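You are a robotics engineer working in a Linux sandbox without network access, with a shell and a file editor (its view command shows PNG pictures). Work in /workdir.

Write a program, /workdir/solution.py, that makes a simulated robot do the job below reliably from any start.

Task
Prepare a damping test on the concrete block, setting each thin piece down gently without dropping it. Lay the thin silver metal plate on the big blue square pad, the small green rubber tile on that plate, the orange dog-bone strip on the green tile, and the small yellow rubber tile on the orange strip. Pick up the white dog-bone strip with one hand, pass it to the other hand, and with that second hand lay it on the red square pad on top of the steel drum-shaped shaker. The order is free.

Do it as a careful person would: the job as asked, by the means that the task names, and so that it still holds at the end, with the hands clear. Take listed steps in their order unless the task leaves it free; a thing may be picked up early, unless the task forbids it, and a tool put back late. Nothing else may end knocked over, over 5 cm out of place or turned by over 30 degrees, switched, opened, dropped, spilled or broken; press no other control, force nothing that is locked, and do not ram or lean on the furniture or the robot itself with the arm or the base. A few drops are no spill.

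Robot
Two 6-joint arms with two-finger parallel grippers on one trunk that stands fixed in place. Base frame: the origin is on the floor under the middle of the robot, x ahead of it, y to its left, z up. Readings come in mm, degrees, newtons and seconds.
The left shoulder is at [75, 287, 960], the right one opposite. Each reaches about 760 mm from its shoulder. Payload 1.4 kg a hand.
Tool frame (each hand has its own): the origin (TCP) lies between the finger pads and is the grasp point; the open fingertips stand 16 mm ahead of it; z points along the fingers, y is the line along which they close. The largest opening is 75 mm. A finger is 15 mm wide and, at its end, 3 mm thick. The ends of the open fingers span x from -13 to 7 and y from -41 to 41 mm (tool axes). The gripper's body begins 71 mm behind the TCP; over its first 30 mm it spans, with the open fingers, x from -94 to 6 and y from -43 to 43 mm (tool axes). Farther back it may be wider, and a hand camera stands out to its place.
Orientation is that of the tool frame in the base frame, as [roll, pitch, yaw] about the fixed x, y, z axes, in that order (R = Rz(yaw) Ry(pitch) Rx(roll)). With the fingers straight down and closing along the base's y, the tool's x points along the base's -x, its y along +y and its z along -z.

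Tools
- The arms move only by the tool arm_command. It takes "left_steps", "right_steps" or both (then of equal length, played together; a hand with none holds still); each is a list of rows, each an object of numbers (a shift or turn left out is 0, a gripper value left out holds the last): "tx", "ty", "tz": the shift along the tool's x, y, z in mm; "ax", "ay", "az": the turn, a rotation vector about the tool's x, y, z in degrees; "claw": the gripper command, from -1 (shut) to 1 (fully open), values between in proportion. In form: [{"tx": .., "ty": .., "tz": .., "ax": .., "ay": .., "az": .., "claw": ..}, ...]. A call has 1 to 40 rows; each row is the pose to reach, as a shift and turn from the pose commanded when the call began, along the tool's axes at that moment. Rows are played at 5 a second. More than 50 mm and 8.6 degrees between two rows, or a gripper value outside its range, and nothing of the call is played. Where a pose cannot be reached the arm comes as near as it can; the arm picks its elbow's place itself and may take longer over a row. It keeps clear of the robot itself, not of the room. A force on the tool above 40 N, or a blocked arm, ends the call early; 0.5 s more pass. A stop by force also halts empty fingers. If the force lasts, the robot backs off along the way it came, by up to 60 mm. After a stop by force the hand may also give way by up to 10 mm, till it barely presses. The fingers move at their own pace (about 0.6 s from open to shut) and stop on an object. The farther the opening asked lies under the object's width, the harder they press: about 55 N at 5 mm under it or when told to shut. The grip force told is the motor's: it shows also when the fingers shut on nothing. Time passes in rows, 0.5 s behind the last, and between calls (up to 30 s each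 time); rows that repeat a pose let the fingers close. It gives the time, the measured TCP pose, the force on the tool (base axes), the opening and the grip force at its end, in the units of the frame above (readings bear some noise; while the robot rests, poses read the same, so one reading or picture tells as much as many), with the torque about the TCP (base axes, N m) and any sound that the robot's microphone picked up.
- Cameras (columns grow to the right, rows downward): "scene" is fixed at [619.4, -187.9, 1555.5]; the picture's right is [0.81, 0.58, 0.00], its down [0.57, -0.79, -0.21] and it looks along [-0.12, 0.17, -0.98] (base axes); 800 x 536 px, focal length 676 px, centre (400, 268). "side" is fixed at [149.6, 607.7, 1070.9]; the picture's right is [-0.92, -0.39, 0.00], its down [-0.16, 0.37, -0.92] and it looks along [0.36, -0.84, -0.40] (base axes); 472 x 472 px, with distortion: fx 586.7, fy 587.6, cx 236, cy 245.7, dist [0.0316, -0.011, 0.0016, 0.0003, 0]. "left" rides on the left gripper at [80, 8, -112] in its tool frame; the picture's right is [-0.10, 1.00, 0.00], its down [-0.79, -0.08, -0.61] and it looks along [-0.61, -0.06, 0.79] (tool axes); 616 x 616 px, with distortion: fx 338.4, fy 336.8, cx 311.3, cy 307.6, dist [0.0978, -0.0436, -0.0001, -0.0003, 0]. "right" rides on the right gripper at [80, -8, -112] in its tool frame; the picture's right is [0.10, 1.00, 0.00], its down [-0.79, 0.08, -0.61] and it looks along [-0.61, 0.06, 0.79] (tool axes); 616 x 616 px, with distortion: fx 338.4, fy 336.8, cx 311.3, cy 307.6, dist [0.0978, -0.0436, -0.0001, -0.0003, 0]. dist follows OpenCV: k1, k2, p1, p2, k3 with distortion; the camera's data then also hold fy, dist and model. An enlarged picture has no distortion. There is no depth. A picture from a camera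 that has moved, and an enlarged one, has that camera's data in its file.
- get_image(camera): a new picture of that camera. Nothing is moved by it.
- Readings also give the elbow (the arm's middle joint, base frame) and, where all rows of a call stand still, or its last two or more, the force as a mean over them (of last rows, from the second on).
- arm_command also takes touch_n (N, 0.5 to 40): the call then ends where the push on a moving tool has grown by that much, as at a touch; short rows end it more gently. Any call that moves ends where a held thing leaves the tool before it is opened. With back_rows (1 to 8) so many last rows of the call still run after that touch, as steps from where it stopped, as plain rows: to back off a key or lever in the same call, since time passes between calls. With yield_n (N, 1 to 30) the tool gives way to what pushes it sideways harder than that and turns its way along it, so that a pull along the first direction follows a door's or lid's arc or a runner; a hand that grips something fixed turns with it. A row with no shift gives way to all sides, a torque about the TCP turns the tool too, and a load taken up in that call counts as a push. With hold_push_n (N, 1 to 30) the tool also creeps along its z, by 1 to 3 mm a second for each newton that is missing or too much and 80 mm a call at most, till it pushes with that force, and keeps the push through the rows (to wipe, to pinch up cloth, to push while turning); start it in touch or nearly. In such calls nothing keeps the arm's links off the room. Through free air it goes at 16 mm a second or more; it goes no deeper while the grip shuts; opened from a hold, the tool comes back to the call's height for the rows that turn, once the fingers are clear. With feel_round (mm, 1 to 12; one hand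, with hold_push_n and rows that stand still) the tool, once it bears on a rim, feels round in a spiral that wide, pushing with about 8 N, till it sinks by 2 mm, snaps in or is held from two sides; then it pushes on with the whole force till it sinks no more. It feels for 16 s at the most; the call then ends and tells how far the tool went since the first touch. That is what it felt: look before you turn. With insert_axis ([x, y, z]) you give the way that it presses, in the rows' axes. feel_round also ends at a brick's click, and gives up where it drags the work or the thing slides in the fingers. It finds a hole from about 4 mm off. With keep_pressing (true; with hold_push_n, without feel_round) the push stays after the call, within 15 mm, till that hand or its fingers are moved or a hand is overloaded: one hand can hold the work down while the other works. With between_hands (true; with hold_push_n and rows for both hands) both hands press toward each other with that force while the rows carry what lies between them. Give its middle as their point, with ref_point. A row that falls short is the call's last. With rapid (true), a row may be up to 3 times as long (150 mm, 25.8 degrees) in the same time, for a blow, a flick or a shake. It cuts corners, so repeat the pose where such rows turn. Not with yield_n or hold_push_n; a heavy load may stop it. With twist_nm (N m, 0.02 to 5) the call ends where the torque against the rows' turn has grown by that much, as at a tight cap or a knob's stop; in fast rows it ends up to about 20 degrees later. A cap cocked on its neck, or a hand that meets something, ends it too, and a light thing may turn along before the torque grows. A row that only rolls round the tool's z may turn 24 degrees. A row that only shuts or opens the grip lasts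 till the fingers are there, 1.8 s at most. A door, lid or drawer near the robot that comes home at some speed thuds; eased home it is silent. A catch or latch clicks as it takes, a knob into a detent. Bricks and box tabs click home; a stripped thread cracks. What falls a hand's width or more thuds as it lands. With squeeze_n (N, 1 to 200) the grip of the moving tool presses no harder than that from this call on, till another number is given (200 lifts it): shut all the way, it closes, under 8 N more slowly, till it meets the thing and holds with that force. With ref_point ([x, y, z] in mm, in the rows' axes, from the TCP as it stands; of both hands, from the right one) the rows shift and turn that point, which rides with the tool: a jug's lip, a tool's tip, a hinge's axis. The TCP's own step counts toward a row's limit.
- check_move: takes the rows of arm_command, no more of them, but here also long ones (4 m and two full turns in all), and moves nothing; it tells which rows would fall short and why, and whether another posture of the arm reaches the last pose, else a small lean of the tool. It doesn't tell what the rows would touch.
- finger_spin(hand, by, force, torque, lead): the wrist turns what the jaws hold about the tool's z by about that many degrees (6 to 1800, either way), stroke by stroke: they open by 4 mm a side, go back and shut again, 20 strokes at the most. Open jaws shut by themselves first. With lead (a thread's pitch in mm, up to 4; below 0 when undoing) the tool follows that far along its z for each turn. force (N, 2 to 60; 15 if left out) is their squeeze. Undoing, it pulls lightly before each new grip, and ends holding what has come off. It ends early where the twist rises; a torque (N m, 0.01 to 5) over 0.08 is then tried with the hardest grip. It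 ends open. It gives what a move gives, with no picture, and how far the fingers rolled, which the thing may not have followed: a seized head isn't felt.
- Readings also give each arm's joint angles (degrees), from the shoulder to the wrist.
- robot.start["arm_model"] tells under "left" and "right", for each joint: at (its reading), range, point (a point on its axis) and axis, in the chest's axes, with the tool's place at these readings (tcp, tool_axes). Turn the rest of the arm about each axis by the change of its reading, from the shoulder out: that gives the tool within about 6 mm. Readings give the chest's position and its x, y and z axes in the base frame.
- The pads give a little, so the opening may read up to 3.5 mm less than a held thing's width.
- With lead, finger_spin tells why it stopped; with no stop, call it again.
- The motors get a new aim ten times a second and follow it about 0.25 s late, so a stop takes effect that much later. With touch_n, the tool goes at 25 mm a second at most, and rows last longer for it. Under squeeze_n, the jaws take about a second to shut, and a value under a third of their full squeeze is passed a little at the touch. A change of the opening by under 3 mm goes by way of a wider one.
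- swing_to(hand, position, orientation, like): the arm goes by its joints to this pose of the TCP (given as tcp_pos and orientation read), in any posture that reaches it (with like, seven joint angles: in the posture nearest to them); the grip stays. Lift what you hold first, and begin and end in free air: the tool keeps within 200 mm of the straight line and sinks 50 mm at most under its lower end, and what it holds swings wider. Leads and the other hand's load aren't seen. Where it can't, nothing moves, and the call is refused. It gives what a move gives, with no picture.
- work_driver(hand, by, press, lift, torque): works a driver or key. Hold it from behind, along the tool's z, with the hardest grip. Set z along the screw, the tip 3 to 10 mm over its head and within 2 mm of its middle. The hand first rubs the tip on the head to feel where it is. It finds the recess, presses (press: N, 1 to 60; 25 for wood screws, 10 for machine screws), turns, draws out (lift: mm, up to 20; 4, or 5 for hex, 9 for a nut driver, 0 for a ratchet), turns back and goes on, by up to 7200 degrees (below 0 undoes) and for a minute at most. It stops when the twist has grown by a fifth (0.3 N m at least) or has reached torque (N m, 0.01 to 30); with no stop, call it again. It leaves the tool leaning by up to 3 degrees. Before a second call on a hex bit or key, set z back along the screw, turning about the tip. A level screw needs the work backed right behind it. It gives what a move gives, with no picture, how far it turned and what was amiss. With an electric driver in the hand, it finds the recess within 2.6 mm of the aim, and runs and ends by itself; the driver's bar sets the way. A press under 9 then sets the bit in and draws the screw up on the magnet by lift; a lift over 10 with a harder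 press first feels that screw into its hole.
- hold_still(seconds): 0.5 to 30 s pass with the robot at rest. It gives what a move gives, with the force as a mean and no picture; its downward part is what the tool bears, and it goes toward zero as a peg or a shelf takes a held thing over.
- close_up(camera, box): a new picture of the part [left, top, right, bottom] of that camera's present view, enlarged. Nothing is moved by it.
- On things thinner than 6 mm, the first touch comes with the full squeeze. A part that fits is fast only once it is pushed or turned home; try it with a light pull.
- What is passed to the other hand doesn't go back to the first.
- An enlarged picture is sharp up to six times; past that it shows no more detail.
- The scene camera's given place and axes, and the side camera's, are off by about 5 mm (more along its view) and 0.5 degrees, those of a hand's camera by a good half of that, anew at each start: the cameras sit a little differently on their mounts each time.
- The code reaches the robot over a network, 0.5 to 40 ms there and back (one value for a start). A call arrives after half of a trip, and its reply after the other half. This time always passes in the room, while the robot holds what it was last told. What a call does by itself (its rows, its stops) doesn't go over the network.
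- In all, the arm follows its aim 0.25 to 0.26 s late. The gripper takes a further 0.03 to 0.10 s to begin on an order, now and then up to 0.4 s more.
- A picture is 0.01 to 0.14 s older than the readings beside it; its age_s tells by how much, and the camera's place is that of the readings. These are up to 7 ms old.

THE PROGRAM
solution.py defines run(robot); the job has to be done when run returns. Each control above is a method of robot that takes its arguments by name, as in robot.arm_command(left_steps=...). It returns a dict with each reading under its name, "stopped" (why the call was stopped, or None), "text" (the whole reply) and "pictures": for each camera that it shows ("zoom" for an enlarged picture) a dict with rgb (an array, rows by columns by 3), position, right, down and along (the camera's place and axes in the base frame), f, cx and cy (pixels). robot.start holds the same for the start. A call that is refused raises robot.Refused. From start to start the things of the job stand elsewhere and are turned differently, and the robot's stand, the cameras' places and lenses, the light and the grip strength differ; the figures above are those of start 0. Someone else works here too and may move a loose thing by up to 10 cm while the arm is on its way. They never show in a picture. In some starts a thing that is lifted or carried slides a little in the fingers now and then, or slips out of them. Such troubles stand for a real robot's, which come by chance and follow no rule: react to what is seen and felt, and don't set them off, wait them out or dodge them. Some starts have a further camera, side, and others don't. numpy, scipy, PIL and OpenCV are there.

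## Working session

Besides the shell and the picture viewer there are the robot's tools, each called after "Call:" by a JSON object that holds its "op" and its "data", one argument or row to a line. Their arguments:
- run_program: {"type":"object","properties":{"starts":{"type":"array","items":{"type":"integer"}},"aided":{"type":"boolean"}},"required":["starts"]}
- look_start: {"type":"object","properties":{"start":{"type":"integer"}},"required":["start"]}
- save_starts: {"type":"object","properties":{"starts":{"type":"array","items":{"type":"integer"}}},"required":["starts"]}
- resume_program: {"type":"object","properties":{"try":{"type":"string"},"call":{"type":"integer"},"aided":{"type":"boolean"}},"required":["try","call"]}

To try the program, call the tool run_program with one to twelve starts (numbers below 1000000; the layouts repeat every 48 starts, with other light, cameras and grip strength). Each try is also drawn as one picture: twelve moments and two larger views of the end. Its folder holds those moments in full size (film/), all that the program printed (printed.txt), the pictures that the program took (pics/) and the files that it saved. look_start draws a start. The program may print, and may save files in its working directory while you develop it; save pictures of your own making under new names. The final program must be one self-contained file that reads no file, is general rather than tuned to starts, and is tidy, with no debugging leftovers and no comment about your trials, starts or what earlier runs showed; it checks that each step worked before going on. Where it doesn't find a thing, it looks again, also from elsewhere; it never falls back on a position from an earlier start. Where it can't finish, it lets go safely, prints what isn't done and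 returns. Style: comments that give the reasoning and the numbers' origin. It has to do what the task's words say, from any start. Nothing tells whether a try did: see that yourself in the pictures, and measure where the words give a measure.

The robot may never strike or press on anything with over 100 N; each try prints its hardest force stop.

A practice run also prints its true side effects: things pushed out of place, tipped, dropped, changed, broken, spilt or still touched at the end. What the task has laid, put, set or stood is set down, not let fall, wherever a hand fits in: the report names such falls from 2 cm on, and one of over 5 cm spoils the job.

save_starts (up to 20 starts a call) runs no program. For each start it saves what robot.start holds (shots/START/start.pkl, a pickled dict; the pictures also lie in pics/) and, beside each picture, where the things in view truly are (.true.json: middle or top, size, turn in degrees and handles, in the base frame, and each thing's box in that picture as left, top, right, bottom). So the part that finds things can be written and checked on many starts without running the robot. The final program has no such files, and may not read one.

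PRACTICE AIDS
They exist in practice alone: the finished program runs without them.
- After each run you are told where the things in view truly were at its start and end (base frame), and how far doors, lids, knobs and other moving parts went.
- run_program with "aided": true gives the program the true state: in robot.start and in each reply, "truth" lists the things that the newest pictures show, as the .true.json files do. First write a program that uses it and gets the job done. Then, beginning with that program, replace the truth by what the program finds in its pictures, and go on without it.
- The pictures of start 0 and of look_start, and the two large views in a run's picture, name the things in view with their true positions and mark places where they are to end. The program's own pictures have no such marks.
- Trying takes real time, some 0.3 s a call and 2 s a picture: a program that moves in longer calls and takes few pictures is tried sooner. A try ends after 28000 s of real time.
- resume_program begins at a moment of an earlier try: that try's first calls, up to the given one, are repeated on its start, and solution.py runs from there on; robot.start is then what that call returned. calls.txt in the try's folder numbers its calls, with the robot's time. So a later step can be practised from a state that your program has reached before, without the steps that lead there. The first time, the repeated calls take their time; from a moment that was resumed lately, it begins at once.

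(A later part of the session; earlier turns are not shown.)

```bash
cd /workdir; cat src/p5_arm.py src/p6_watch.py
```

```text
# ----------------------------------------------------------------------------
# An arm: where it truly is, and how to bring it to a pose despite friction
# ----------------------------------------------------------------------------
class Trouble(Exception):
    """A step did not work out; the job looks again and goes on from what it sees."""


ROW_KEYS = ("tx", "ty", "tz", "ax", "ay", "az")
# Degrees that each joint stays behind its aim through friction; refined as the arm moves.
LAG = np.array([0.22, 0.72, 0.3, 0.45, 0.35, 0.28])
# The readings' error is taken as an offset of each joint (degrees; together the 2 to 6 degrees
# at the hand) and a shift of the whole arm (mm), which also takes up the scene camera's error.
ERROR_SPREAD = (1.0, 1.0, 1.2, 2.3, 2.0, 2.0, 10, 10, 4)


def play_in_fingers(hold, amount):
    """Covariance of a held piece. It can slide along the fingers' faces and swing between them."""
    return seen_from(spread(*amount * np.array([3, 0.4, 3, 1.2, 5, 1.2])), inv(pose(TIP)) @ hold)


class Arm(Chain):
    def __init__(self, robot, side):
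        super().__init__(side)
        self.robot, self.as_read, self.partner = robot, Chain(side), None
        self.read(robot.start)
        self.aim = self.q.copy()
        self.lag = np.array([-LAG, LAG])
        self.gape = 75.0  # the opening that is asked for
        self.doubt = spread(*ERROR_SPREAD)
        self.mount = inv(self.reading) @ View(robot.start["pictures"][side], 1).camera
        self.mount_errors = []
        # The held piece, the width it is gripped by, its pose in tool axes and the covariance of that.
        self.load, self.width, self.hold, self.hold_doubt = None, None, None, None
        self.dropped = None  # a piece that has slipped out, and where
        self.adrift = True   # whether the commanded pose is unknown, as after a stop

    def read(self, reply):
        R = Rotation.from_euler("xyz", reply[self.side + "_orientation"], degrees=True).as_matrix()
        self.reading = pose(reply[self.side + "_tcp_pos"], R)
        self.q = self.as_read.inverse(self.reading)
        self.opening = reply[self.side + "_grip_width"]

    def tool(self):
        return self.forward(self.q)

    def tip(self):
        return apply(self.tool(), TIP)

    def joints_for(self, tools):
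        return np.clip(self.inverse(tools), np.maximum(Q_MIN, (-180, -180, STRAIGHT + 4, -180, -180, -180)), Q_MAX)

    def holds(self, width):
        """The pads give by up to 3.5 mm."""
        return width - 4.5 < self.opening < width + 2.5

    def take(self, name, width, hold, play):
        self.load, self.width, self.hold, self.hold_doubt = name, width, hold, play_in_fingers(hold, play)

    def load_spheres(self):
        return piece_spheres(self.load, self.hold) if self.load else None

    def body(self):
        return self.spheres(self.q, self.opening, self.load_spheres())

    def hulls(self):
        return arm_hulls(self.frames(self.q), self.opening)

    # What the hand's camera tells about the arm

    def mount_error(self):
        return np.median(self.mount_errors, 0) if self.mount_errors else np.zeros(3)

    def camera(self, change=0.0):
        return Chain(self.side, self.error + change).forward(self.q) @ pose(-self.mount_error()) @ self.mount

    def place_camera(self, view):
        """Takes the newest reading from a picture, checks the mount by the fingers in it and puts its camera right."""
        self.reading = view.camera @ inv(self.mount)
        self.q = self.as_read.inverse(self.reading)
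        if not self.load and len(self.mount_errors) < 7 and self.opening > 20:
            fingers, view.camera = Fingers(pose(self.mount_error()), self.opening), self.mount
            fit(view, [fingers], spread(0, 0, 0, 0, 0, 0), reaches=(8, 6, 4, 2.5, 1.5, 1, 0.7))
            if fingers.support > 0.7:
                self.mount_errors.append(fingers.pose[:3, 3])
        view.camera = self.camera()

    def sensitivity(self):
        return np.stack([untwist(inv(self.camera()) @ self.camera(0.01 * e)) / 0.01 for e in np.eye(9)], 1)

    def camera_covariance(self):
        J = self.sensitivity()
        return J @ self.doubt @ J.T

    def learn(self, camera, covariance):
        """Kalman update from a fitted camera pose; the fit has already weighed it against the expected one."""
        before = self.camera_covariance()
        gain = self.doubt @ self.sensitivity().T @ inv(before)
        for _ in range(3):
            self.error = self.error + gain @ untwist(inv(self.camera()) @ camera)
        self.doubt = self.doubt - gain @ (before - covariance) @ gain.T

    # Moving

    def anchor(self):
        """Rows count from the commanded pose, which is not told; a swing to the present pose makes it known."""
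        angles = Rotation.from_matrix(self.reading[:3, :3]).as_euler("xyz", degrees=True)
        self.aim = self.q
        try:
            reply = self.robot.swing_to(hand=self.side, position=self.reading[:3, 3].tolist(), orientation=angles.tolist())
            self.read(reply)
            self.adrift = bool(reply["stopped"])
        except self.robot.Refused:
            pass

    def play(self, aims):
        """Sends joint aims as rows, with more put in where a step would exceed 45 mm or 8 degrees."""
        aims = np.vstack([self.aim, aims])
        poses = self.as_read.forward(aims)
        steps = untwist(inv(poses[:-1]) @ poses[1:])
        parts = np.ceil(np.maximum(norm(steps[:, :3], axis=1) / 45, norm(steps[:, 3:], axis=1) / 8) + 1e-6).astype(int)
        aims = np.vstack([np.linspace(a, b, n + 1)[1:] for a, b, n in zip(aims, aims[1:], parts)])
        for first in range(0, len(aims), 40):
            part, q, place = aims[first:first + 40], self.q, self.reading[:3, 3]
            rows = [dict(zip(ROW_KEYS, v.tolist()), claw=float(self.gape / 37.5 - 1))
                    for v in untwist(inv(self.as_read.forward(self.aim)) @ self.as_read.forward(part))]
            reply = self.robot.arm_command(**{self.side + "_steps": rows})
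            self.read(reply)
            self.partner.read(reply)
            # Play in the gears and sag change the error: by 0.1 degrees with any move, more with a long one.
            moved = np.abs(self.q - q)
            self.doubt = self.doubt + spread(*(np.minimum(moved / 2, 0.1) + 0.008 * moved),
                                             *[0.2 + 0.006 * norm(self.reading[:3, 3] - place)] * 3)
            self.aim = self.q.copy() if reply["stopped"] else part[-1]
            self.adrift |= bool(reply["stopped"])
            for arm in (self, self.partner):
                if arm.load and not arm.holds(arm.width):
                    arm.dropped, arm.load = (arm.load, apply(arm.tool(), arm.hold[:3, 3])), None
                    raise Trouble(f"the {arm.dropped[0]} piece slipped out of the {arm.side} hand")
            if reply["stopped"]:
                raise Trouble(f"the {self.side} arm was stopped: {reply['stopped']}")

    def glide(self, q, rest=True):
        """Moves through joint angles. Each joint's aim leads by its friction in the way that it is going.
        To rest, the aims are then taken back to the middle of the friction, or the joints would creep on."""
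        trail = np.vstack([self.q] * 4 + [q])
        way = np.clip((q - trail[:-4]) / 0.08, -1, 1)
        aims = q + self.lag.mean(0) + way * (self.lag[1] - self.lag[0]) / 2
        self.play(np.vstack([aims, aims[-1]] + [q[-1] + self.lag.mean(0)] * rest))
        if rest:
            for j in np.flatnonzero(np.abs(q[-1] - trail[-5]) > 0.15):
                self.lag[int(way[-1, j] > 0), j] += 0.35 * np.clip(q[-1, j] - self.q[j], -0.6, 0.6)

    def follow(self, corners, pace, rest=True):
        """Along straight legs, at most `pace` mm a row (a joint's degree counts as 4 mm), easing in and out."""
        c = np.vstack([corners[0]] + [np.linspace(a, b, 25)[1:] for a, b in zip(corners, corners[1:])])
        q = self.joints_for(from_coordinates(c))
        way = np.r_[0, np.cumsum(np.maximum(path_length(c), 4 * np.abs(np.diff(q, axis=0)).max(1)) + 1e-6)]
        speed = np.ones(int(way[-1] / pace) + 4)
        speed[:2], speed[-3:] = (0.35, 0.75), speed[-3:] * (0.75, 0.45, 0.15)
        s = way[-1] * np.cumsum(speed) / speed.sum()
        self.glide(np.stack([np.interp(s, way, angles) for angles in q.T], 1), rest)

    def straight(self, tool, pace=12.0, rest=True):
        self.follow(np.array([to_coordinates(self, M) for M in (self.tool(), tool)]), pace, rest)

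    def miss(self, tool):
        """How far the fingertips are from where a pose puts them (mm, tool axes), and the turn (degrees)."""
        return untwist(inv(tool @ pose(TIP)) @ self.tool() @ pose(TIP))

    def settle(self, tool, tolerance=1.5, tries=4):
        """The joints stick and slip by about 1 mm at the hand, so a pose may take several goes."""
        for _ in range(tries):
            miss = self.miss(tool)
            if norm(miss[:3]) < tolerance and norm(miss[3:]) < 0.7 * tolerance:
                break
            self.straight(tool)

    def touch_down(self, tool, deepest=10.0):
        """Lowers the hand to a pose, and on by 2.5 mm at a time until it no longer follows. Friction hides
        a light touch in the force reading, but the arm is so soft that this presses with only 2 or 3 N."""
        self.straight(tool, 3, rest=False)
        borne = False
        for depth in np.arange(2.5, deepest + 1, 2.5):
            before = self.tip()[2]
            step = self.joints_for(raised(tool, -depth)) - self.joints_for(raised(tool, 2.5 - depth))
            self.play([self.aim + step / 2, self.aim + step])
            borne = before - self.tip()[2] < 1.0 and self.tip()[2] > apply(tool, TIP)[2] - depth + 2.0
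            if borne:
                break
        self.play([self.q + self.lag.mean(0)])
        return borne

    def grip(self, opening):
        self.gape = min(opening, 75)
        self.play([self.aim] * 2)


# ----------------------------------------------------------------------------
# Keeping track of the pieces
# ----------------------------------------------------------------------------
PIECES = ("red", "blue", "green", "yellow", "orange", "white", "plate")  # the easiest to find come first
FIXED_CAMERA = spread(8, 8, 8, 0.7, 0.7, 0.7)  # told as 5 mm and 0.5 degrees


def lying(sigma):
    """Covariance of a piece that lies flat at a known height."""
    return spread(sigma, sigma, 0, 0, 0, sigma)


class Watch:
    """The pieces' places, kept up from pictures. Every picture also measures the arm that took it."""

    def __init__(self, robot, arms):
        self.robot, self.arms = robot, arms
        self.gains = {camera: colour_gains(picture) for camera, picture in robot.start["pictures"].items()}
        self.world = None
        self.doubt = {}      # covariance of each piece's pose
        self.last_seen = {}  # where a piece was when it went missing
        self.confirmed = set()  # the pieces that the newest picture showed

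    def put(self, name, M, doubt):
        self.world, self.doubt[name] = self.world.changed(**{name: M}), doubt

    def forget(self, name, near=None):
        if near is not None or name in self.world.pieces:
            self.last_seen[name] = self.world.pieces[name][:3, 3] if near is None else near
        self.world = self.world.changed(**{name: None})

    def carried(self, name):
        return any(arm.load == name for arm in self.arms)

    def missing(self):
        return [n for n in PIECES if n not in self.world.pieces and not self.carried(n)]

    def picture(self, camera):
        return View(self.robot.get_image(camera=camera)["pictures"][camera], self.gains[camera])

    def others(self, name):
        return [h for n, M in self.world.pieces.items() if n != name for h in piece_hulls(n, M, 0.5)]

    def find(self, view, name, hulls):
        """Searches for a piece on the block, the board and the other pieces."""
        world = self.world.changed(**{name: None})
        grounds = [world.block, world.board] + [piece_solids(n, M)[0] for n, M in world.pieces.items()]
        middle, reach = self.last_seen.get(name, world.bench[:3, 3]), 150 if name in self.last_seen else 340
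        finds = []
        for ground in grounds if name in self.last_seen else grounds[:2]:
            centre, span = (middle, reach) if ground is world.block else (ground.place[:3, 3], norm(ground.half[:2]))
            if norm(centre[:2] - middle[:2]) > reach + span:
                continue
            higher = [s for s in grounds + world.rig if s.top > ground.top + 1]

            def allowed(points):
                free = np.min([s.distance(points + (0, 0, 1)) for s in higher], 0) > 0
                return free & (ground.distance(points) < 12) & view.overlooks(points)

            # Wood could pass for the orange strip, and its grain for the edges of the others.
            board = [solid_hull(world.board, 2)] * (ground is world.block or name == "orange")
            finds.append(recognise(view, name, (*centre[:2], ground.top), span, hulls + self.others(name) + board,
                                   allowed=allowed, solids=higher))
        return max(filter(None, finds), key=lambda item: item.quality, default=None)

    def sight(self, view, name, hulls):
        """The share of a piece's edges that a picture should show, if it is near enough to tell."""
        item = Item(name, self.world.pieces[name], None)
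        item.edges(view, hulls + self.others(name))
        return item.seen * (view.pixel_size(item.pose[:3, 3]) < 2.6)

    def steady(self, view, covariance, hulls):
        """Puts the camera roughly right by the pieces that are found near their places."""
        found = {}
        for name, M in self.world.pieces.items():
            if self.sight(view, name, hulls) > 0.35:
                reach = 30 + norm(M[:3, 3] - view.camera[:3, 3]) / 12  # what 5 degrees make at that distance
                masks = hulls + [solid_hull(self.world.board, 2)] * (name == "orange")
                item = recognise(view, name, M[:3, 3], reach, masks, yaw_of(M) + np.arange(-12, 13, 6))
                if item:
                    found[name] = item.pose[:3, 3]
        align(view, covariance, {n: self.world.pieces[n][:3, 3] for n in found}, found)

    def update(self, view, covariance, arm=None, seeking=False):
        """Fits all that is known to a picture from an arm's camera or a fixed one. Seeking, it allows for
        a camera that is well off and for pieces that have been moved."""
        expected = view.camera
        hulls = [solid_hull(s, 1) for s in self.world.rig + TRUNK]
        hulls += [h for other in self.arms if other is not arm for h in other.hulls()]
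        riding = hand_hulls(inv(expected) @ arm.tool(), arm.opening) if arm else []
        in_hand = inv(expected) @ arm.tool() @ arm.hold if arm and arm.load else None

        def hiding():
            return hulls + [h @ inv(view.camera) for h in riding + ([] if in_hand is None else piece_hulls(arm.load, in_hand, 3))]

        def fitted():
            items = [Item(n, M, self.doubt[n] + lying(2 if seeking else 0.3)) for n, M in self.world.pieces.items()]
            items.append(Item("board", raised(self.world.bench, BLOCK_TOP), spread(1.5, 1.5, 0, 0, 0, 0.4)))
            if in_hand is not None:
                doubt = arm.hold_doubt + play_in_fingers(arm.hold, 1 if seeking else 0.3)
                items.append(Item(arm.load, view.camera @ in_hand, doubt, held=True))
            left = fit(view, items, covariance, hulls, riding, (9, 7, 5, 3.5, 2.5, 1.5, 1)[0 if seeking else 2:], expected)
            self.confirmed = {item.name for item in items if item.seen > 0.15 and item.support > 0.45}
            return items, left

        if seeking:
            self.steady(view, covariance, hiding())
        items, left = fitted()
        if seeking:
            changed = False
            for item in items:
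                if item.name in self.world.pieces and item.support < 0.65 and not self.world.upon(item.name) \
                        and not self.carried(item.name) and self.sight(view, item.name, hiding()) > 0.35:
                    changed |= self.refind(view, item, hiding())
            for name in self.missing():
                found = self.find(view, name, hiding())
                if found:
                    self.put(name, found.pose, lying(6))
                    changed = True
            if changed:
                items, left = fitted()
        if arm and self.confirmed - {arm.load}:
            arm.learn(view.camera, left)
        for item in items:
            if item.name not in self.confirmed:
                continue
            if item.held:
                arm.hold, arm.hold_doubt = inv(arm.tool()) @ arm.camera() @ inv(view.camera) @ item.pose, item.covariance
            elif item.name == "board":
                self.world = World(raised(item.pose, -BLOCK_TOP), self.world.pieces)
            else:
                self.put(item.name, item.pose, item.covariance)
        return items

    def refind(self, view, item, hulls):
        """Searches for a piece that does not fit its place, and tells whether that changed anything."""
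        place = self.last_seen[item.name] = self.world.pieces[item.name][:3, 3]
        if not view.overlooks(place):
            return False
        found = self.find(view, item.name, hulls)
        if found and found.support > item.support + 0.15:
            self.put(item.name, found.pose, lying(6))
        elif item.support < 0.25 and item.seen > 0.6 and view.pixel_size(place) < 1.2:
            self.forget(item.name)  # a place counts as empty only from near by
        else:
            return False
        return True

    def look(self, arm, seeking=False, view=None):
        view = view or self.picture(arm.side)
        arm.place_camera(view)
        self.update(view, arm.camera_covariance(), arm, seeking)
        return view

    def survey(self, view):
        """Finds the rig in a picture from above, and the pieces round it."""
        found = find_bench(view, [h for arm in self.arms for h in arm.hulls()])
        if found:
            self.world = World(found[0], {})
            self.put("red", found[1], lying(3))
            self.update(view, spread(1, 1, 3, 0.3, 0.3, 0.1), seeking=True)
        return bool(found)
```

```bash
cd /workdir; cat src/p1_model.py src/p2_plan.py | head -c 29500
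```

```text
import copy
import itertools

import cv2
import numpy as np
from scipy import fft
from scipy.linalg import block_diag
from scipy.spatial import ConvexHull
from scipy.spatial.transform import Rotation

# ----------------------------------------------------------------------------
# Poses (4 x 4 matrices, mm; angles in degrees unless named otherwise)
# ----------------------------------------------------------------------------
inv = np.linalg.inv
norm = np.linalg.norm


def pose(p=(0, 0, 0), R=None):
    p = np.asarray(p, float)
    lead = p.shape[:-1] if R is None else np.broadcast_shapes(p.shape[:-1], np.shape(R)[:-2])
    M = np.zeros(lead + (4, 4))
    M[..., :3, :3] = np.eye(3) if R is None else R
    M[..., :3, 3] = p
    M[..., 3, 3] = 1
    return M


def turn(axis, angle):
    """Rotation about the x (0), y (1) or z (2) axis; the angle may be an array."""
    a = np.radians(angle)
    i, j = (axis + 1) % 3, (axis + 2) % 3
    M = np.zeros(np.shape(a) + (4, 4))
    M[..., axis, axis] = M[..., 3, 3] = 1
    M[..., i, i] = M[..., j, j] = np.cos(a)
    M[..., j, i] = np.sin(a)
    M[..., i, j] = -np.sin(a)
    return M


def flat(x, y, z, yaw):
    return pose((x, y, z)) @ turn(2, yaw)


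def yaw_of(M):
    return np.degrees(np.arctan2(M[..., 1, 0], M[..., 0, 0]))


def wrap(a, period=360):
    return (a + period / 2) % period - period / 2


def apply(M, points):
    return np.asarray(points, float) @ np.swapaxes(M[..., :3, :3], -1, -2) + \
        (M[..., None, :3, 3] if M.ndim > 2 else M[:3, 3])


def twist(v):
    """Pose from a shift (mm) and a rotation vector (degrees)."""
    v = np.asarray(v, float)
    return pose(v[..., :3], Rotation.from_rotvec(v[..., 3:], degrees=True).as_matrix())


def untwist(M):
    return np.concatenate([M[..., :3, 3], Rotation.from_matrix(M[..., :3, :3]).as_rotvec(degrees=True)], -1)


def raised(M, dz):
    return pose((0, 0, dz)) @ M


# ----------------------------------------------------------------------------
# The arms. Lengths are those of robot.start["arm_model"], turned to the zero
# posture. Joints here: azimuth, shoulder, elbow, wrist pitch, wrist yaw, roll.
# ----------------------------------------------------------------------------
YAW_AXIS = {"left": (60, 300, 960), "right": (60, -300, 960)}
UPPER, FORE, WRIST, HAND = 264.0, (245.0, 60.0), 74.0, (166.3, 44.0)
Q_MIN = np.array([-140, -88, 2, -88, -88, -118.0])
Q_MAX = np.array([140, 118, 175, 88, 88, 118.0])
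STRAIGHT = np.degrees(np.arctan2(FORE[1], FORE[0]))  # the elbow's angle at full reach
FLANGE_TO_TCP = pose((HAND[0], 0, -HAND[1])) @ turn(1, 90)


class Chain:
    """An arm's geometry. Its error is an offset of each joint from its reading, and a shift of the whole."""

    def __init__(self, side, error=None):
        self.side, self.error = side, np.zeros(9) if error is None else error

    def frames(self, q):
        """Shoulder, elbow, wrist pitch, wrist yaw and tool frames for joints q (..., 6)."""
        q = q + self.error[:6]
        shoulder = pose(YAW_AXIS[self.side] + self.error[6:]) @ turn(2, q[..., 0]) @ pose((20, 0, 0)) @ turn(1, q[..., 1])
        elbow = shoulder @ pose((0, 0, UPPER)) @ turn(1, q[..., 2] - 90)
        pitch = elbow @ pose((FORE[0], 0, FORE[1])) @ turn(1, q[..., 3])
        yaw = pitch @ pose((WRIST, 0, 0)) @ turn(2, q[..., 4])
        return shoulder, elbow, pitch, yaw, yaw @ turn(0, q[..., 5]) @ FLANGE_TO_TCP

    def forward(self, q):
        return self.frames(q)[-1]

    def inverse(self, tool):
        """Elbow-up joints for tool poses (..., 4, 4). Out of reach gives a straight elbow."""
        F = tool @ inv(FLANGE_TO_TCP)
        p = F[..., :3, 3] - YAW_AXIS[self.side] - self.error[6:]
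        azimuth = np.degrees(np.arctan2(p[..., 1], p[..., 0]))
        R = turn(2, -azimuth) @ F
        pitch = np.arctan2(-R[..., 2, 0], R[..., 0, 0])
        pitch = np.where(pitch < -np.pi / 2, pitch + 2 * np.pi, pitch)
        yaw = np.degrees(np.arcsin(np.clip(R[..., 1, 0], -1, 1)))
        roll = turn(2, -yaw) @ turn(1, -np.degrees(pitch)) @ R
        roll = np.degrees(np.arctan2(roll[..., 2, 1], roll[..., 1, 1]))
        r = np.hypot(p[..., 0], p[..., 1]) - 20 - WRIST * np.cos(pitch)
        z = p[..., 2] + WRIST * np.sin(pitch)
        fore = np.hypot(*FORE)
        bend = np.arccos(np.clip((r * r + z * z - UPPER ** 2 - fore ** 2) / (2 * UPPER * fore), -1, 1))
        shoulder = np.degrees(np.arctan2(r, z) - np.arctan2(fore * np.sin(bend), UPPER + fore * np.cos(bend)))
        elbow = np.degrees(bend) + STRAIGHT
        q = np.stack([azimuth, shoulder, elbow, np.degrees(pitch) - shoulder - elbow + 90, yaw, roll], -1)
        return q - self.error[:6]

    def room(self, q):
        """Degrees left to the nearest joint limit. Near full reach the arm is restless and hard to
        steer, so each millimetre short of that counts like a degree."""
        bend = np.maximum(q[..., 2] + min(self.error[2], 0) - STRAIGHT, 0)
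        short = (UPPER + np.hypot(*FORE)) * (1 - np.cos(np.radians(bend / 2)))
        return np.minimum(np.minimum(q - Q_MIN, Q_MAX - q).min(-1), short - 0.5)

    def spheres(self, q, opening, load=None):
        """Centres (..., n, 3) and radii: the fingers first, and the load (spheres in tool axes) last."""
        F = self.frames(q)
        parts = [(F[4], finger_spheres(opening)), (F[4], PALM), (F[2], LINKS[2]), (F[1], LINKS[1]), (F[0], LINKS[0])]
        if load is not None:
            parts.append((F[4], load))
        return np.concatenate([apply(M, s[:, :3]) for M, s in parts], -2), np.concatenate([s[:, 3] for _, s in parts])


def beads(a, b, radius, n):
    return np.c_[np.linspace(a, b, n), np.full(n, radius)]


# The robot as spheres (x, y, z, radius), measured in side views of the arm.
# A finger is a wedge: its outline in the tool's x and z, 3 mm thick at the tip
# and 24 mm at the root.
FINGER_OUTLINE = np.array([(7, 16), (-4, 16), (-15, 4), (-30, -13), (-52, -31), (-94, -52), (-94, -71), (7, -71)], float)
TIP = np.array([7.0, 0.0, 16.0])  # the fingers' lowest corner whenever the hand leans forward
FINGER_POINTS = np.array([(6, 15), (-3, 15), (5, 7), (-10, 7), (4, -2), (-18, -2), (3, -13), (-12, -13), (-27, -14),
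                          (1, -27), (-20, -25), (-38, -26), (-1, -42), (-27, -42), (-50, -37), (-63, -44), (-75, -50),
                          (-86, -58), (-3, -60), (-30, -60), (-60, -60)], float)
PALM = np.vstack([beads((x, -36, -82), (x, 36, -82), 11, 6) for x in (-84, -64, -44, -24, -4)] +
                 [beads((-44, 0, -110), (-44, 0, -170), 30, 4), beads((-15, 0, -121), (65, 0, -121), 9, 7),
                  [(86, 0, -120, 21), (-80, 0, -110, 18)]])
LINKS = (beads((0, 0, 0), (0, 0, UPPER), 42, 6),
         np.vstack([beads((30, 0, 45), (FORE[0], 0, FORE[1]), 38, 7)]),
         np.vstack([[(0, 0, 0, 44), (30, 0, 35, 36)], beads((WRIST, 0, 40), (WRIST, 0, 60), 35, 2)]))


def finger_spheres(opening):
    half = (3 + (16 - FINGER_POINTS[:, 1]) * 21 / 73) / 2
    return np.vstack([np.c_[FINGER_POINTS[:, 0], s * (opening / 2 + half), FINGER_POINTS[:, 1], half] for s in (-1, 1)])


N_FINGER = 2 * len(FINGER_POINTS)
N_HAND = N_FINGER + len(PALM) + len(LINKS[2])


class Solid:
    """An upright box (three half sizes) or cylinder (radius, half height)."""

    def __init__(self, place, half):
        self.place, self.half = place, np.array(half, float)
        self.top = place[2, 3] + half[-1]

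    def moved(self, M):
        return Solid(M @ self.place, self.half)

    def distance(self, points):
        p = np.abs((points - self.place[:3, 3]) @ self.place[:3, :3])
        if len(self.half) == 2:
            p = np.stack([np.hypot(p[..., 0], p[..., 1]), p[..., 2]], -1)
        d = p - self.half
        return np.sqrt((np.maximum(d, 0) ** 2).sum(-1)) + np.minimum(d.max(-1), 0)


def box(x, y, z, yaw=0.0):
    ranges = np.array([x, y, z], float)
    return Solid(turn(2, yaw) @ pose(ranges.mean(1)), (ranges[:, 1] - ranges[:, 0]) / 2)


def drum(radius, z):
    return Solid(pose((0, 0, np.mean(z))), (radius, (z[1] - z[0]) / 2))


TRUNK = [box((-65, 172), (-422, 422), (830, 893)), drum(75, (0, 830)), drum(60, (893, 1500))]

# ----------------------------------------------------------------------------
# The fixed rig in the bench frame: origin on the floor under the shaker's
# axis, x along its side plates away from the controls, y to the left. Sizes
# were measured in top views of the rig. Where the rig stands is found anew.
# ----------------------------------------------------------------------------
BLOCK_TOP, BOARD_TOP, TABLE_TOP = 550.0, 572.0, 886.0
BLOCK = box((-253, 283), (-546, 292), (0, BLOCK_TOP), -1.9)
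BOARD = box((-135, 135), (-172.5, 172.5), (BLOCK_TOP, BOARD_TOP))
SHAKER = [box((-108, 108), (118, 131), (BOARD_TOP, 875)), box((-108, 108), (-131, -118), (BOARD_TOP, 875)),
          box((-108, 108), (-131, 131), (BOARD_TOP, 586)), drum(107, (600, 864)), drum(36, (864, TABLE_TOP)),
          box((-13, 13), (-143, 143), (741, 767))]
BLOWER = box((170, 285), (10, 170), (BLOCK_TOP, 650), -1.9)
NEIGHBOURS = [BLOWER,
              box((-235, -5), (-535, -275), (BLOCK_TOP, 730), -1.9),   # sweep controller
              box((125, 185), (-440, -255), (BLOCK_TOP, 730), -1.9),   # sensor posts
              box((15, 290), (185, 1200), (945, 1010), -1.9),          # wing of the model aircraft
              box((-290, 300), (730, 1400), (0, 660), -1.9)]           # the second block and what stands on it


# ----------------------------------------------------------------------------
# The pieces. A piece's frame sits in the middle of its underside, x along it.
# ----------------------------------------------------------------------------
SIZE = {"plate": (60, 30, 2), "blue": (70, 70, 20), "red": (70, 70, 20), "green": (44, 44, 16),
        "yellow": (44, 44, 16), "orange": (120, 24, 6), "white": (120, 24, 6)}
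STRIPS = ("orange", "white")
TAB_FROM, NECK_TO, NECK_WIDTH = 36.0, 26.4, 8.0  # the dog-bone's outline, from its middle
GOAL = {"plate": "blue", "green": "plate", "orange": "green", "yellow": "orange", "white": "red"}
HOVER = 55.0  # height from which a piece is looked at and approached


def piece_solids(name, M):
    half = np.array(SIZE[name]) / 2
    if name not in STRIPS:
        return [Solid(M @ pose((0, 0, half[2])), half)]
    return [Solid(M @ pose((0, 0, 3)), (60, NECK_WIDTH / 2, 3))] + \
        [Solid(M @ pose((s * 45, 0, 3)), (15, 12, 3)) for s in (-1, 1)]


def piece_spheres(name, M):
    """The piece as small spheres, for a load in the hand."""
    x, y, z = np.array(SIZE[name]) / 2
    r = min(z, 5)
    points = [(a, b, z) for a in np.linspace(r - x, x - r, 5) for b in (r - y, y - r)]
    return np.c_[apply(M, points), np.full(len(points), r)]


class World:
    """What is known to stand where, in the base frame."""

    def __init__(self, bench, pieces):
        self.bench, self.pieces = bench, dict(pieces)
        self.block, self.board = BLOCK.moved(bench), BOARD.moved(bench)
        self.rig = [s.moved(bench) for s in SHAKER + NEIGHBOURS]

    def changed(self, **pieces):
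        return World(self.bench, {n: M for n, M in {**self.pieces, **pieces}.items() if M is not None})

    def top(self, name):
        return self.pieces[name] @ pose((0, 0, SIZE[name][2]))

    def upon(self, name):
        """The pieces that lie on this one."""
        solid = piece_solids(name, self.pieces[name])[0]
        return [n for n, M in self.pieces.items() if abs(M[2, 3] - solid.top) < 1 and solid.distance(M[:3, 3]) < 12]

    def ground(self, point):
        """Where a thing let go at a point would land, leaving other pieces aside."""
        tops = [s.top for s in [self.board] + self.rig[:len(SHAKER)] if s.top < point[2] + 5
                and s.distance(np.r_[point[:2], s.top - 1]) < 0]
        return np.r_[point[:2], max(tops, default=BLOCK_TOP)]

    def gaps(self, arm, q, opening, load=None, skip=(), other=None):
        """Least distances for joints q (n, 6): of the arm from the rig, the trunk and the other arm
        (spheres); of fingers and load from low things; of the rest of the hand from low things
        and the block; of fingers and load from the block."""
        C, r = arm.spheres(q, opening, load)
        C = C.astype(np.float32)
        fine = np.arange(len(r)) < N_FINGER
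        if load is not None:
            fine[-len(load):] = True

        def nearest(solids):
            d = np.full(C.shape[:2], 99.0)
            for s in solids:
                # Nothing of an arm lies more than 130 mm from one of these few spheres.
                rows = s.distance(C[:, N_FINGER + 14::9]).min(1) < 230
                if rows.any():
                    d[rows] = np.minimum(d[rows], s.distance(C[rows]) - r)
            return d

        rig = nearest(self.rig).min(1)
        rig = np.minimum(rig, nearest(TRUNK)[:, :N_HAND + len(LINKS[1])].min(1))
        if other is not None:
            rig = np.minimum(rig, sphere_gap((C, r), other))
        low = nearest([self.board] + [s for n, M in self.pieces.items() if n not in skip for s in piece_solids(n, M)])
        block = nearest([self.block])
        return rig, low[:, fine].min(1), np.minimum(low, block)[:, ~fine].min(1), block[:, fine].min(1)


def sphere_gap(a, b):
    (A, ra), (B, rb) = a, b
    A, B = A.astype(np.float32), B.astype(np.float32)
    d2 = (A * A).sum(-1)[..., :, None] + (B * B).sum(-1)[..., None, :] - 2 * A @ np.swapaxes(B, -1, -2)
    return (np.sqrt(np.maximum(d2, 0)) - (ra[:, None] + rb).astype(np.float32)).min((-1, -2))


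# ----------------------------------------------------------------------------
# Grasps. A margin of 1 is ample: 15 mm from the rig, 5 mm between a finger and
# a low thing, 10 mm under the camera and 12 degrees to every joint limit. The
# camera puts the fingertips within about 2 mm and the hand within 1 degree.
# ----------------------------------------------------------------------------
def margin(world, arm, tool, opening, load=None, skip=(), rises=(0, 20, HOVER)):
    """Margin of tool poses (n, 4, 4) and of the way straight up from them."""
    worst = np.ones(len(tool))
    for dz in rises:
        q = arm.inverse(raised(tool, dz))
        worst = np.minimum(worst, arm.room(q) / 12)
        live = worst > 0
        if live.any():
            rig, fine, body, _ = world.gaps(arm, q[live], opening, load, skip)
            worst[live] = np.minimum.reduce([worst[live], rig / 15, fine / 5, body / 10])
    return worst


def grip_pose(heading, along, height, tilt, lean=0.0, skew=0.0):
    """Tool pose in a piece's frame. The fingers close across the heading, their tips `along` it from
    the middle and `height` over the underside; the hand tilts forward, leans sideways, and is skewed."""
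    along, height, tilt = np.broadcast_arrays(along, height, tilt)
    height = height + 5 * np.abs(np.sin(np.radians(tilt)))  # the tip is 10 mm long
    return turn(2, heading) @ pose(np.stack([along, 0 * along, height], -1)) @ turn(2, skew) @ turn(0, lean) \
        @ turn(1, 180 - tilt) @ pose((-2, 0, -16))


class Grasp:
    """One way to hold a piece. A leaning or skewed hand turns the piece square as it shuts."""

    def __init__(self, name, heading, along, tilt, lean=0.0, skew=0.0):
        self.name, self.heading, self.along, self.tilt, self.lean, self.skew = name, heading, along, tilt, lean, skew
        self.width = SIZE[name][1 if heading % 180 == 0 else 0]
        if name in STRIPS and abs(along) < NECK_TO:
            self.width = NECK_WIDTH
        self.opening = min(self.width + 13, 75)
        # Thin pieces are taken with the tips on the block, tiles with the tips well above their underside.
        self.height = 4.0 if SIZE[name][2] > 10 else 0.0
        self.cost = abs(lean) / 70 + abs(skew) / 100 + 0.25 * (self.width > 50)
        if name == "plate":
            self.cost += abs(tilt) / 150  # upright tips bear on the 2 mm edge with their whole length
        else:
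            # A hand that leans well back leaves room for the other hand on the white strip.
            self.cost += abs(tilt - (30 if name == "white" else 15)) / 400
        if name in STRIPS:
            self.cost += 0.04 * (abs(along) > 50)
        else:
            self.cost += abs(along) / 100

    def key(self):
        return self.along, self.tilt, self.heading % 180 if self.name == "plate" else 0

    def lift(self):
        """How far the middle between the tips rises when the lower tip of a leaning hand is on the block."""
        return (self.opening / 2 + 3) * abs(np.sin(np.radians(self.lean)))

    def tool(self):
        return grip_pose(self.heading, self.along, self.height + self.lift(), self.tilt, self.lean, self.skew)

    def hold(self):
        """The piece in tool axes once it is held."""
        return inv(grip_pose(self.heading, self.along, self.height, self.tilt))


def grasp_choices(name):
    tilts = np.arange(-20, 61, 5.0)
    if name not in STRIPS:
        return [Grasp(name, h, a, t, 0, k) for h in (0, 90, 180, 270) for a in (0, -7, 7) for t in tilts
                for k in (0, -10, 10)]
    # A lean of 16 degrees on the neck, or 8 on a tab, leaves the upper finger 3 of the 6 mm to bear on.
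    return [Grasp(name, h, a, t, lean, k) for h in (0, 180) for a in (-53, -47, -16, -8, 0, 8, 16, 47, 53)
            for t in tilts for lean in ((0, -8, 8, -16, 16) if abs(a) < NECK_TO else (0, -8, 8))
            for k in (0, -10, 10, -20, 20)]


def ranked_picks(world, name, arm, shunned=()):
    """The best pick for each way of holding the piece, as (score, grasp), best first."""
    grasps = [g for g in grasp_choices(name) if (arm.side, g.heading) + g.key() not in shunned]
    H, A, Z, T, L, K, cost, opening = np.array([(g.heading, g.along, g.height + g.lift(), g.tilt, g.lean, g.skew,
                                                 g.cost, g.opening) for g in grasps]).T
    tools = world.pieces[name] @ grip_pose(H, A, Z, T, L, K)
    score = np.minimum(arm.room(arm.inverse(tools)) / 12, 1) - cost
    best = {}
    order = [i for i in np.argsort(-score) if score[i] > -0.3]
    for start in range(0, len(order), 300):
        chunk = np.array([i for i in order[start:start + 300] if score[i] > best.get(grasps[i].key(), (-9,))[0]], int)
        if best and score[order[start]] < max(s for s, _ in best.values()) - 0.35:
            break
        for w in np.unique(opening[chunk]):
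            ids = chunk[opening[chunk] == w]
            for i, m in zip(ids, margin(world, arm, tools[ids], w, skip=(name,))):
                if m > 0.15 and m - cost[i] > best.get(grasps[i].key(), (-9,))[0]:
                    best[grasps[i].key()] = (m - cost[i], grasps[i])
    return sorted(best.values(), key=lambda e: -e[0])


def ranked_lays(world, name, arm, hold, width, spot):
    """Ways to lay a held piece on a spot, as (score, pose of the piece), best first."""
    yaws = np.arange(0, 360, 10.0)
    # A strip may lie a little short of the red pad's middle where the arm reaches no farther.
    shorts = (0, 8, 16, 22) if name == "white" and spot[2, 3] > TABLE_TOP else (0,)
    lays = []
    for short in shorts:
        places = pose(spot[:3, 3]) @ turn(2, yaws) @ pose((short * np.sign(inv(hold)[0, 3]), 0, 0))
        tools = places @ inv(hold)
        under = [n for n, M in world.pieces.items() if norm(M[:2, 3] - spot[:2, 3]) < 25 and M[2, 3] < spot[2, 3]]
        m = margin(world, arm, tools, width + 10, piece_spheres(name, hold), skip=[name] + under)
        m -= short / 80 + np.abs(arm.inverse(tools)[:, 5]) / 1500
        if name == "yellow":  # a camera that looks along the strip tells best whether the tile is over its neck
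            m *= 1 - 0.25 * np.abs(tools[:, :3, 1] @ spot[:3, 0])
        lays += [(s, M) for s, M in zip(m, places) if s > 0]
        if lays and max(s for s, _ in lays) > 0.8:
            break
    return sorted(lays, key=lambda e: -e[0])


def plan_move(world, arms, name, shunned=()):
    """Best (score, arm, grasp) to take a piece to its goal with one hand, or None."""
    best = None
    picks = [(s, arm, g) for arm in arms for s, g in ranked_picks(world, name, arm, shunned)]
    for score, arm, g in sorted(picks, key=lambda e: -e[0]):
        if best and score <= best[0]:
            break
        lays = ranked_lays(world, name, arm, g.hold(), g.width, world.top(GOAL[name]))
        if lays:
            score -= 1 - lays[0][0]
            if not best or score > best[0]:
                best = (score, arm, g)
    return best


def free_lay(world, arm, name, hold, width):
    """Pose in which a held piece can be put down on a free part of the block, or None."""
    x, y = (a.ravel() for a in np.meshgrid(np.arange(-210, 150, 20.0), np.arange(-260, 261, 20.0)))
    points = apply(world.bench, np.c_[x, y, np.full(len(x), BLOCK_TOP)])
    things = world.rig + [world.board] + [s for n, M in world.pieces.items() for s in piece_solids(n, M)]
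    free = np.min([s.distance(points) for s in things], 0)
    free = np.minimum(free, 15 - Solid(world.block.place, world.block.half + (0, 0, 99)).distance(points))
    far = norm(points[:, :2] - YAW_AXIS[arm.side][:2], axis=1)
    best = 0, None
    for i in np.argsort(far - 4 * np.minimum(free, 75))[:25]:
        for score, M in ranked_lays(world, name, arm, hold, width, pose(points[i])):
            spheres = piece_spheres(name, M)[:, :3]
            if score > best[0] and min(s.distance(spheres).min() for s in things) > 15:
                best = score, M
        if best[0] > 0.7:
            break
    return best[1]


# ----------------------------------------------------------------------------
# The handover
# ----------------------------------------------------------------------------
BACK_OFF = 45.0  # a hand comes to the strip, and leaves it, along its fingers from this far


def second_grasps(world, arm):
    """Ways of holding the white strip by a tab with which this hand can lay it on the red pad."""
    found = []
    for along in (-48, -54):
        for tilt in np.arange(20, 96, 5.0):
            g = Grasp("white", 0, along, tilt)
            lays = ranked_lays(world, "white", arm, g.hold(), g.width, world.top("red"))
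            if lays:
                # Beyond a tilt of 40 degrees the hand's camera sees the strip nearly edge-on.
                found.append((lays[0][0] - g.cost - np.clip(tilt - 35, 0, 15) / 75, along, tilt))
    return found


def plan_handover(world, giver, taker, hold, width, seconds):
    """Best (score, pose of the strip, the taker's grasp) for a strip that the giver holds, or None."""
    rest = np.array([0, 30, 90, 0, 0, 0.0])
    hand = N_FINGER + len(PALM)

    def hand_spheres(tool, opening):
        C, r = giver.spheres(rest, opening)
        return apply(tool @ inv(giver.forward(rest)), C[:hand]), r[:hand]

    pairs = []
    for score, along, tilt in seconds:
        for heading in (0, 180):
            g = Grasp("white", heading, along, tilt)
            gap = min(sphere_gap(hand_spheres(inv(hold), width + 16), hand_spheres(g.tool() @ pose((0, 0, -d)), 44))
                      for d in (0, BACK_OFF / 2))
            pairs.append((score - max(0, 1 - gap / 18), g))
    # The strip is passed over the block and low, so that it comes to no harm should it slip.
    X, Y, Z, W = [a.ravel() for a in np.meshgrid(np.arange(250, 600, 30.0), np.arange(-270, 271, 30.0),
                                                 (625.0, 665.0, 720.0, 800.0), np.arange(0, 360, 15.0))]
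    places = pose(np.c_[X, Y, Z]) @ turn(2, W)
    inside = -Solid(world.block.place, world.block.half + (0, 0, 2000)).distance(places[:, :3, 3])
    cost = (Z - 625) / 700 + 0.3 * np.clip(1 - inside / 50, 0, 1.5) + np.clip(-inside, 0, 400) / 2000
    room = np.minimum(giver.room(giver.inverse(places @ inv(hold))) / 15, 1)
    best = None
    for pair_score, g in sorted(pairs, key=lambda e: -e[0])[:6]:
        if best and pair_score <= best[0] or pair_score < -0.3:
            break
        bound = np.minimum(room, taker.room(taker.inverse(places @ g.tool())) / 15)
        order = [i for i in np.argsort(cost - bound)[:900] if bound[i] > 0.3]
        for start in range(0, len(order), 100):
            ids = np.array(order[start:start + 100])
            if best and pair_score + bound[ids[0]] - 1 - cost[ids[0]] <= best[0]:
                break
            m, bodies = bound[ids], []
            for arm, tool, w in ((giver, inv(hold), width + 16), (taker, g.tool(), 44)):
                for d in (BACK_OFF, 0):
                    q = arm.inverse(places[ids] @ tool @ pose((0, 0, -d)))
                    m = np.minimum.reduce([m, arm.room(q) / 15] + [x / 22 for x in world.gaps(arm, q, w, skip=("white",))])
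                bodies.append(arm.spheres(q, w))
            for a, b in (bodies, bodies[::-1]):
                m = np.minimum(m, sphere_gap((a[0][:, hand:], a[1][hand:]), b) / 25)
            i = np.argmax(m - cost[ids])
            if m[i] > 0.3 and (not best or pair_score + m[i] - 1 - cost[ids[i]] > best[0]):
                best = (pair_score + m[i] - 1 - cost[ids[i]], places[ids[i]], g)
    return best


def plan_white(world, arms, shunned=()):
    """Best (score, giver, grasp) for the white strip, or None."""
    best = None
    for giver, taker in (arms, arms[::-1]):
        picks = [(s - 0.3 * (g.along > -TAB_FROM), g) for s, g in ranked_picks(world, "white", giver, shunned)]
        seconds = second_grasps(world, taker) if picks else []
        for score, g in sorted(picks, key=lambda e: -e[0])[:8] if seconds else []:
            if best and score + max(seconds)[0] - 1 <= best[0] + 0.05:
                break
            handover = plan_handover(world, giver, taker, g.hold(), g.width, seconds)
            if handover and (not best or score + handover[0] - 1 > best[0]):
                best = (score + handover[0] - 1, giver, g)
    return best


# ----------------------------------------------------------------------------
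# Paths: straight legs in (x, y, z, heading, lean, tilt), so a load stays level
# ----------------------------------------------------------------------------
def to_coordinates(arm, tool):
    heading, lean, pitch = Rotation.from_matrix(tool[:3, :3]).as_euler("ZXY", degrees=True)
    azimuth = arm.inverse(tool)[0]
    return np.r_[tool[:3, 3], azimuth + wrap(heading - azimuth), lean, wrap(180 - pitch)]


def from_coordinates(c):
    return pose(c[..., :3]) @ turn(2, c[..., 3]) @ turn(0, c[..., 4]) @ turn(1, 180 - c[..., 5])


def path_length(c):
    step = np.diff(c, axis=-2)
    return np.maximum(norm(step[..., :3], axis=-1), 4 * norm(step[..., 3:], axis=-1))


def plan_path(world, arm, start, goal, opening, load=None, skip=(), other=None):
    """Corners of a path between two tool poses and its least gap. It keeps 30 mm from everything
    where it can, and otherwise hardly less than its two ends do."""
    a, b = to_coordinates(arm, start), to_coordinates(arm, goal)
    n = int(np.clip(path_length(np.array([a, b]))[0] / 35, 4, 10))
    t = np.linspace(0, 1, n + 1)[:, None]

    def gaps_along(corners):
        c = np.concatenate([corners[:, i, None] * (1 - t) + corners[:, i + 1, None] * t for i in range(3)], 1)
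        q = arm.inverse(from_coordinates(c.reshape(-1, 6)))
        gap = np.stack(world.gaps(arm, q, opening, load, skip, other) + (arm.room(q) * 4,))
        return gap.reshape(5, len(corners), -1), c

    best = np.linspace(a, b, 4)
    ends = gaps_along(best[None])[0][:, :, [0, -1], None]
    rng = np.random.default_rng(0)
    for spread in (0, 1, 1, 1, .6, .6, .3, .3, .15, 1.5, 1, .5, .3, .15):
        corners = np.repeat(best[None], 1 if spread == 0 else 30, 0)
        shared = rng.normal(size=(len(corners) - 1, 1, 6))
        corners[1:, 1:3] += spread * (shared + 0.7 * rng.normal(size=(len(corners) - 1, 2, 6))) * (50, 50, 45, 12, 2, 7)
        gap, c = gaps_along(corners)
        way = np.c_[np.zeros(len(c)), np.cumsum(path_length(c), 1)]
        wanted = np.minimum(30, np.minimum(ends[:, :, 0] + 0.15 * way, ends[:, :, 1] + 0.15 * (way[:, -1:] - way)) - 2)
        short = np.maximum(wanted - gap, 0).max(0)
        # A load is kept over the block, where it comes to no harm should it slip.
        astray = (load is not None) * world.block.distance(c[..., :3] * (1, 1, 0) + (0, 0, 100)).clip(0).mean(1)
        i = np.argmin(way[:, -1] + 25 * short.max(1) + 60 * short.mean(1) + 6 * astray)
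        best, least = corners[i], gap[:4, i].min()
        if short[i].max() < (4 if spread != .15 else 12):
            break
    return best, least


# ----------------------------------------------------------------------------
# Places to look from, and to wait at
# ----------------------------------------------------------------------------
EYE = np.array([80.0, 0.0, -112.0])  # the hand camera, in tool axes; it looks 37.6 degrees towards -x


def off_centre(tool, point):
    """Degrees between a point and the middle of the free part of the hand's picture, above the fingertips."""
    ray = apply(inv(tool), [point])[:, 0] - EYE
    return np.degrees(np.arccos(ray @ turn(1, -19)[:3, 2] / norm(ray, axis=-1)))


def clearance(world, arm, tools, opening, load=None, skip=()):
    """Least gap at each tool pose; 4 mm stand for a degree to a joint's limit."""
    q = arm.inverse(tools)
    gap = arm.room(q) * 4
    live = gap > 0
    if live.any():
        gap[live] = np.minimum.reduce((gap[live],) + world.gaps(arm, q[live], opening, load, skip))
    return gap


def standoff(world, ar
```

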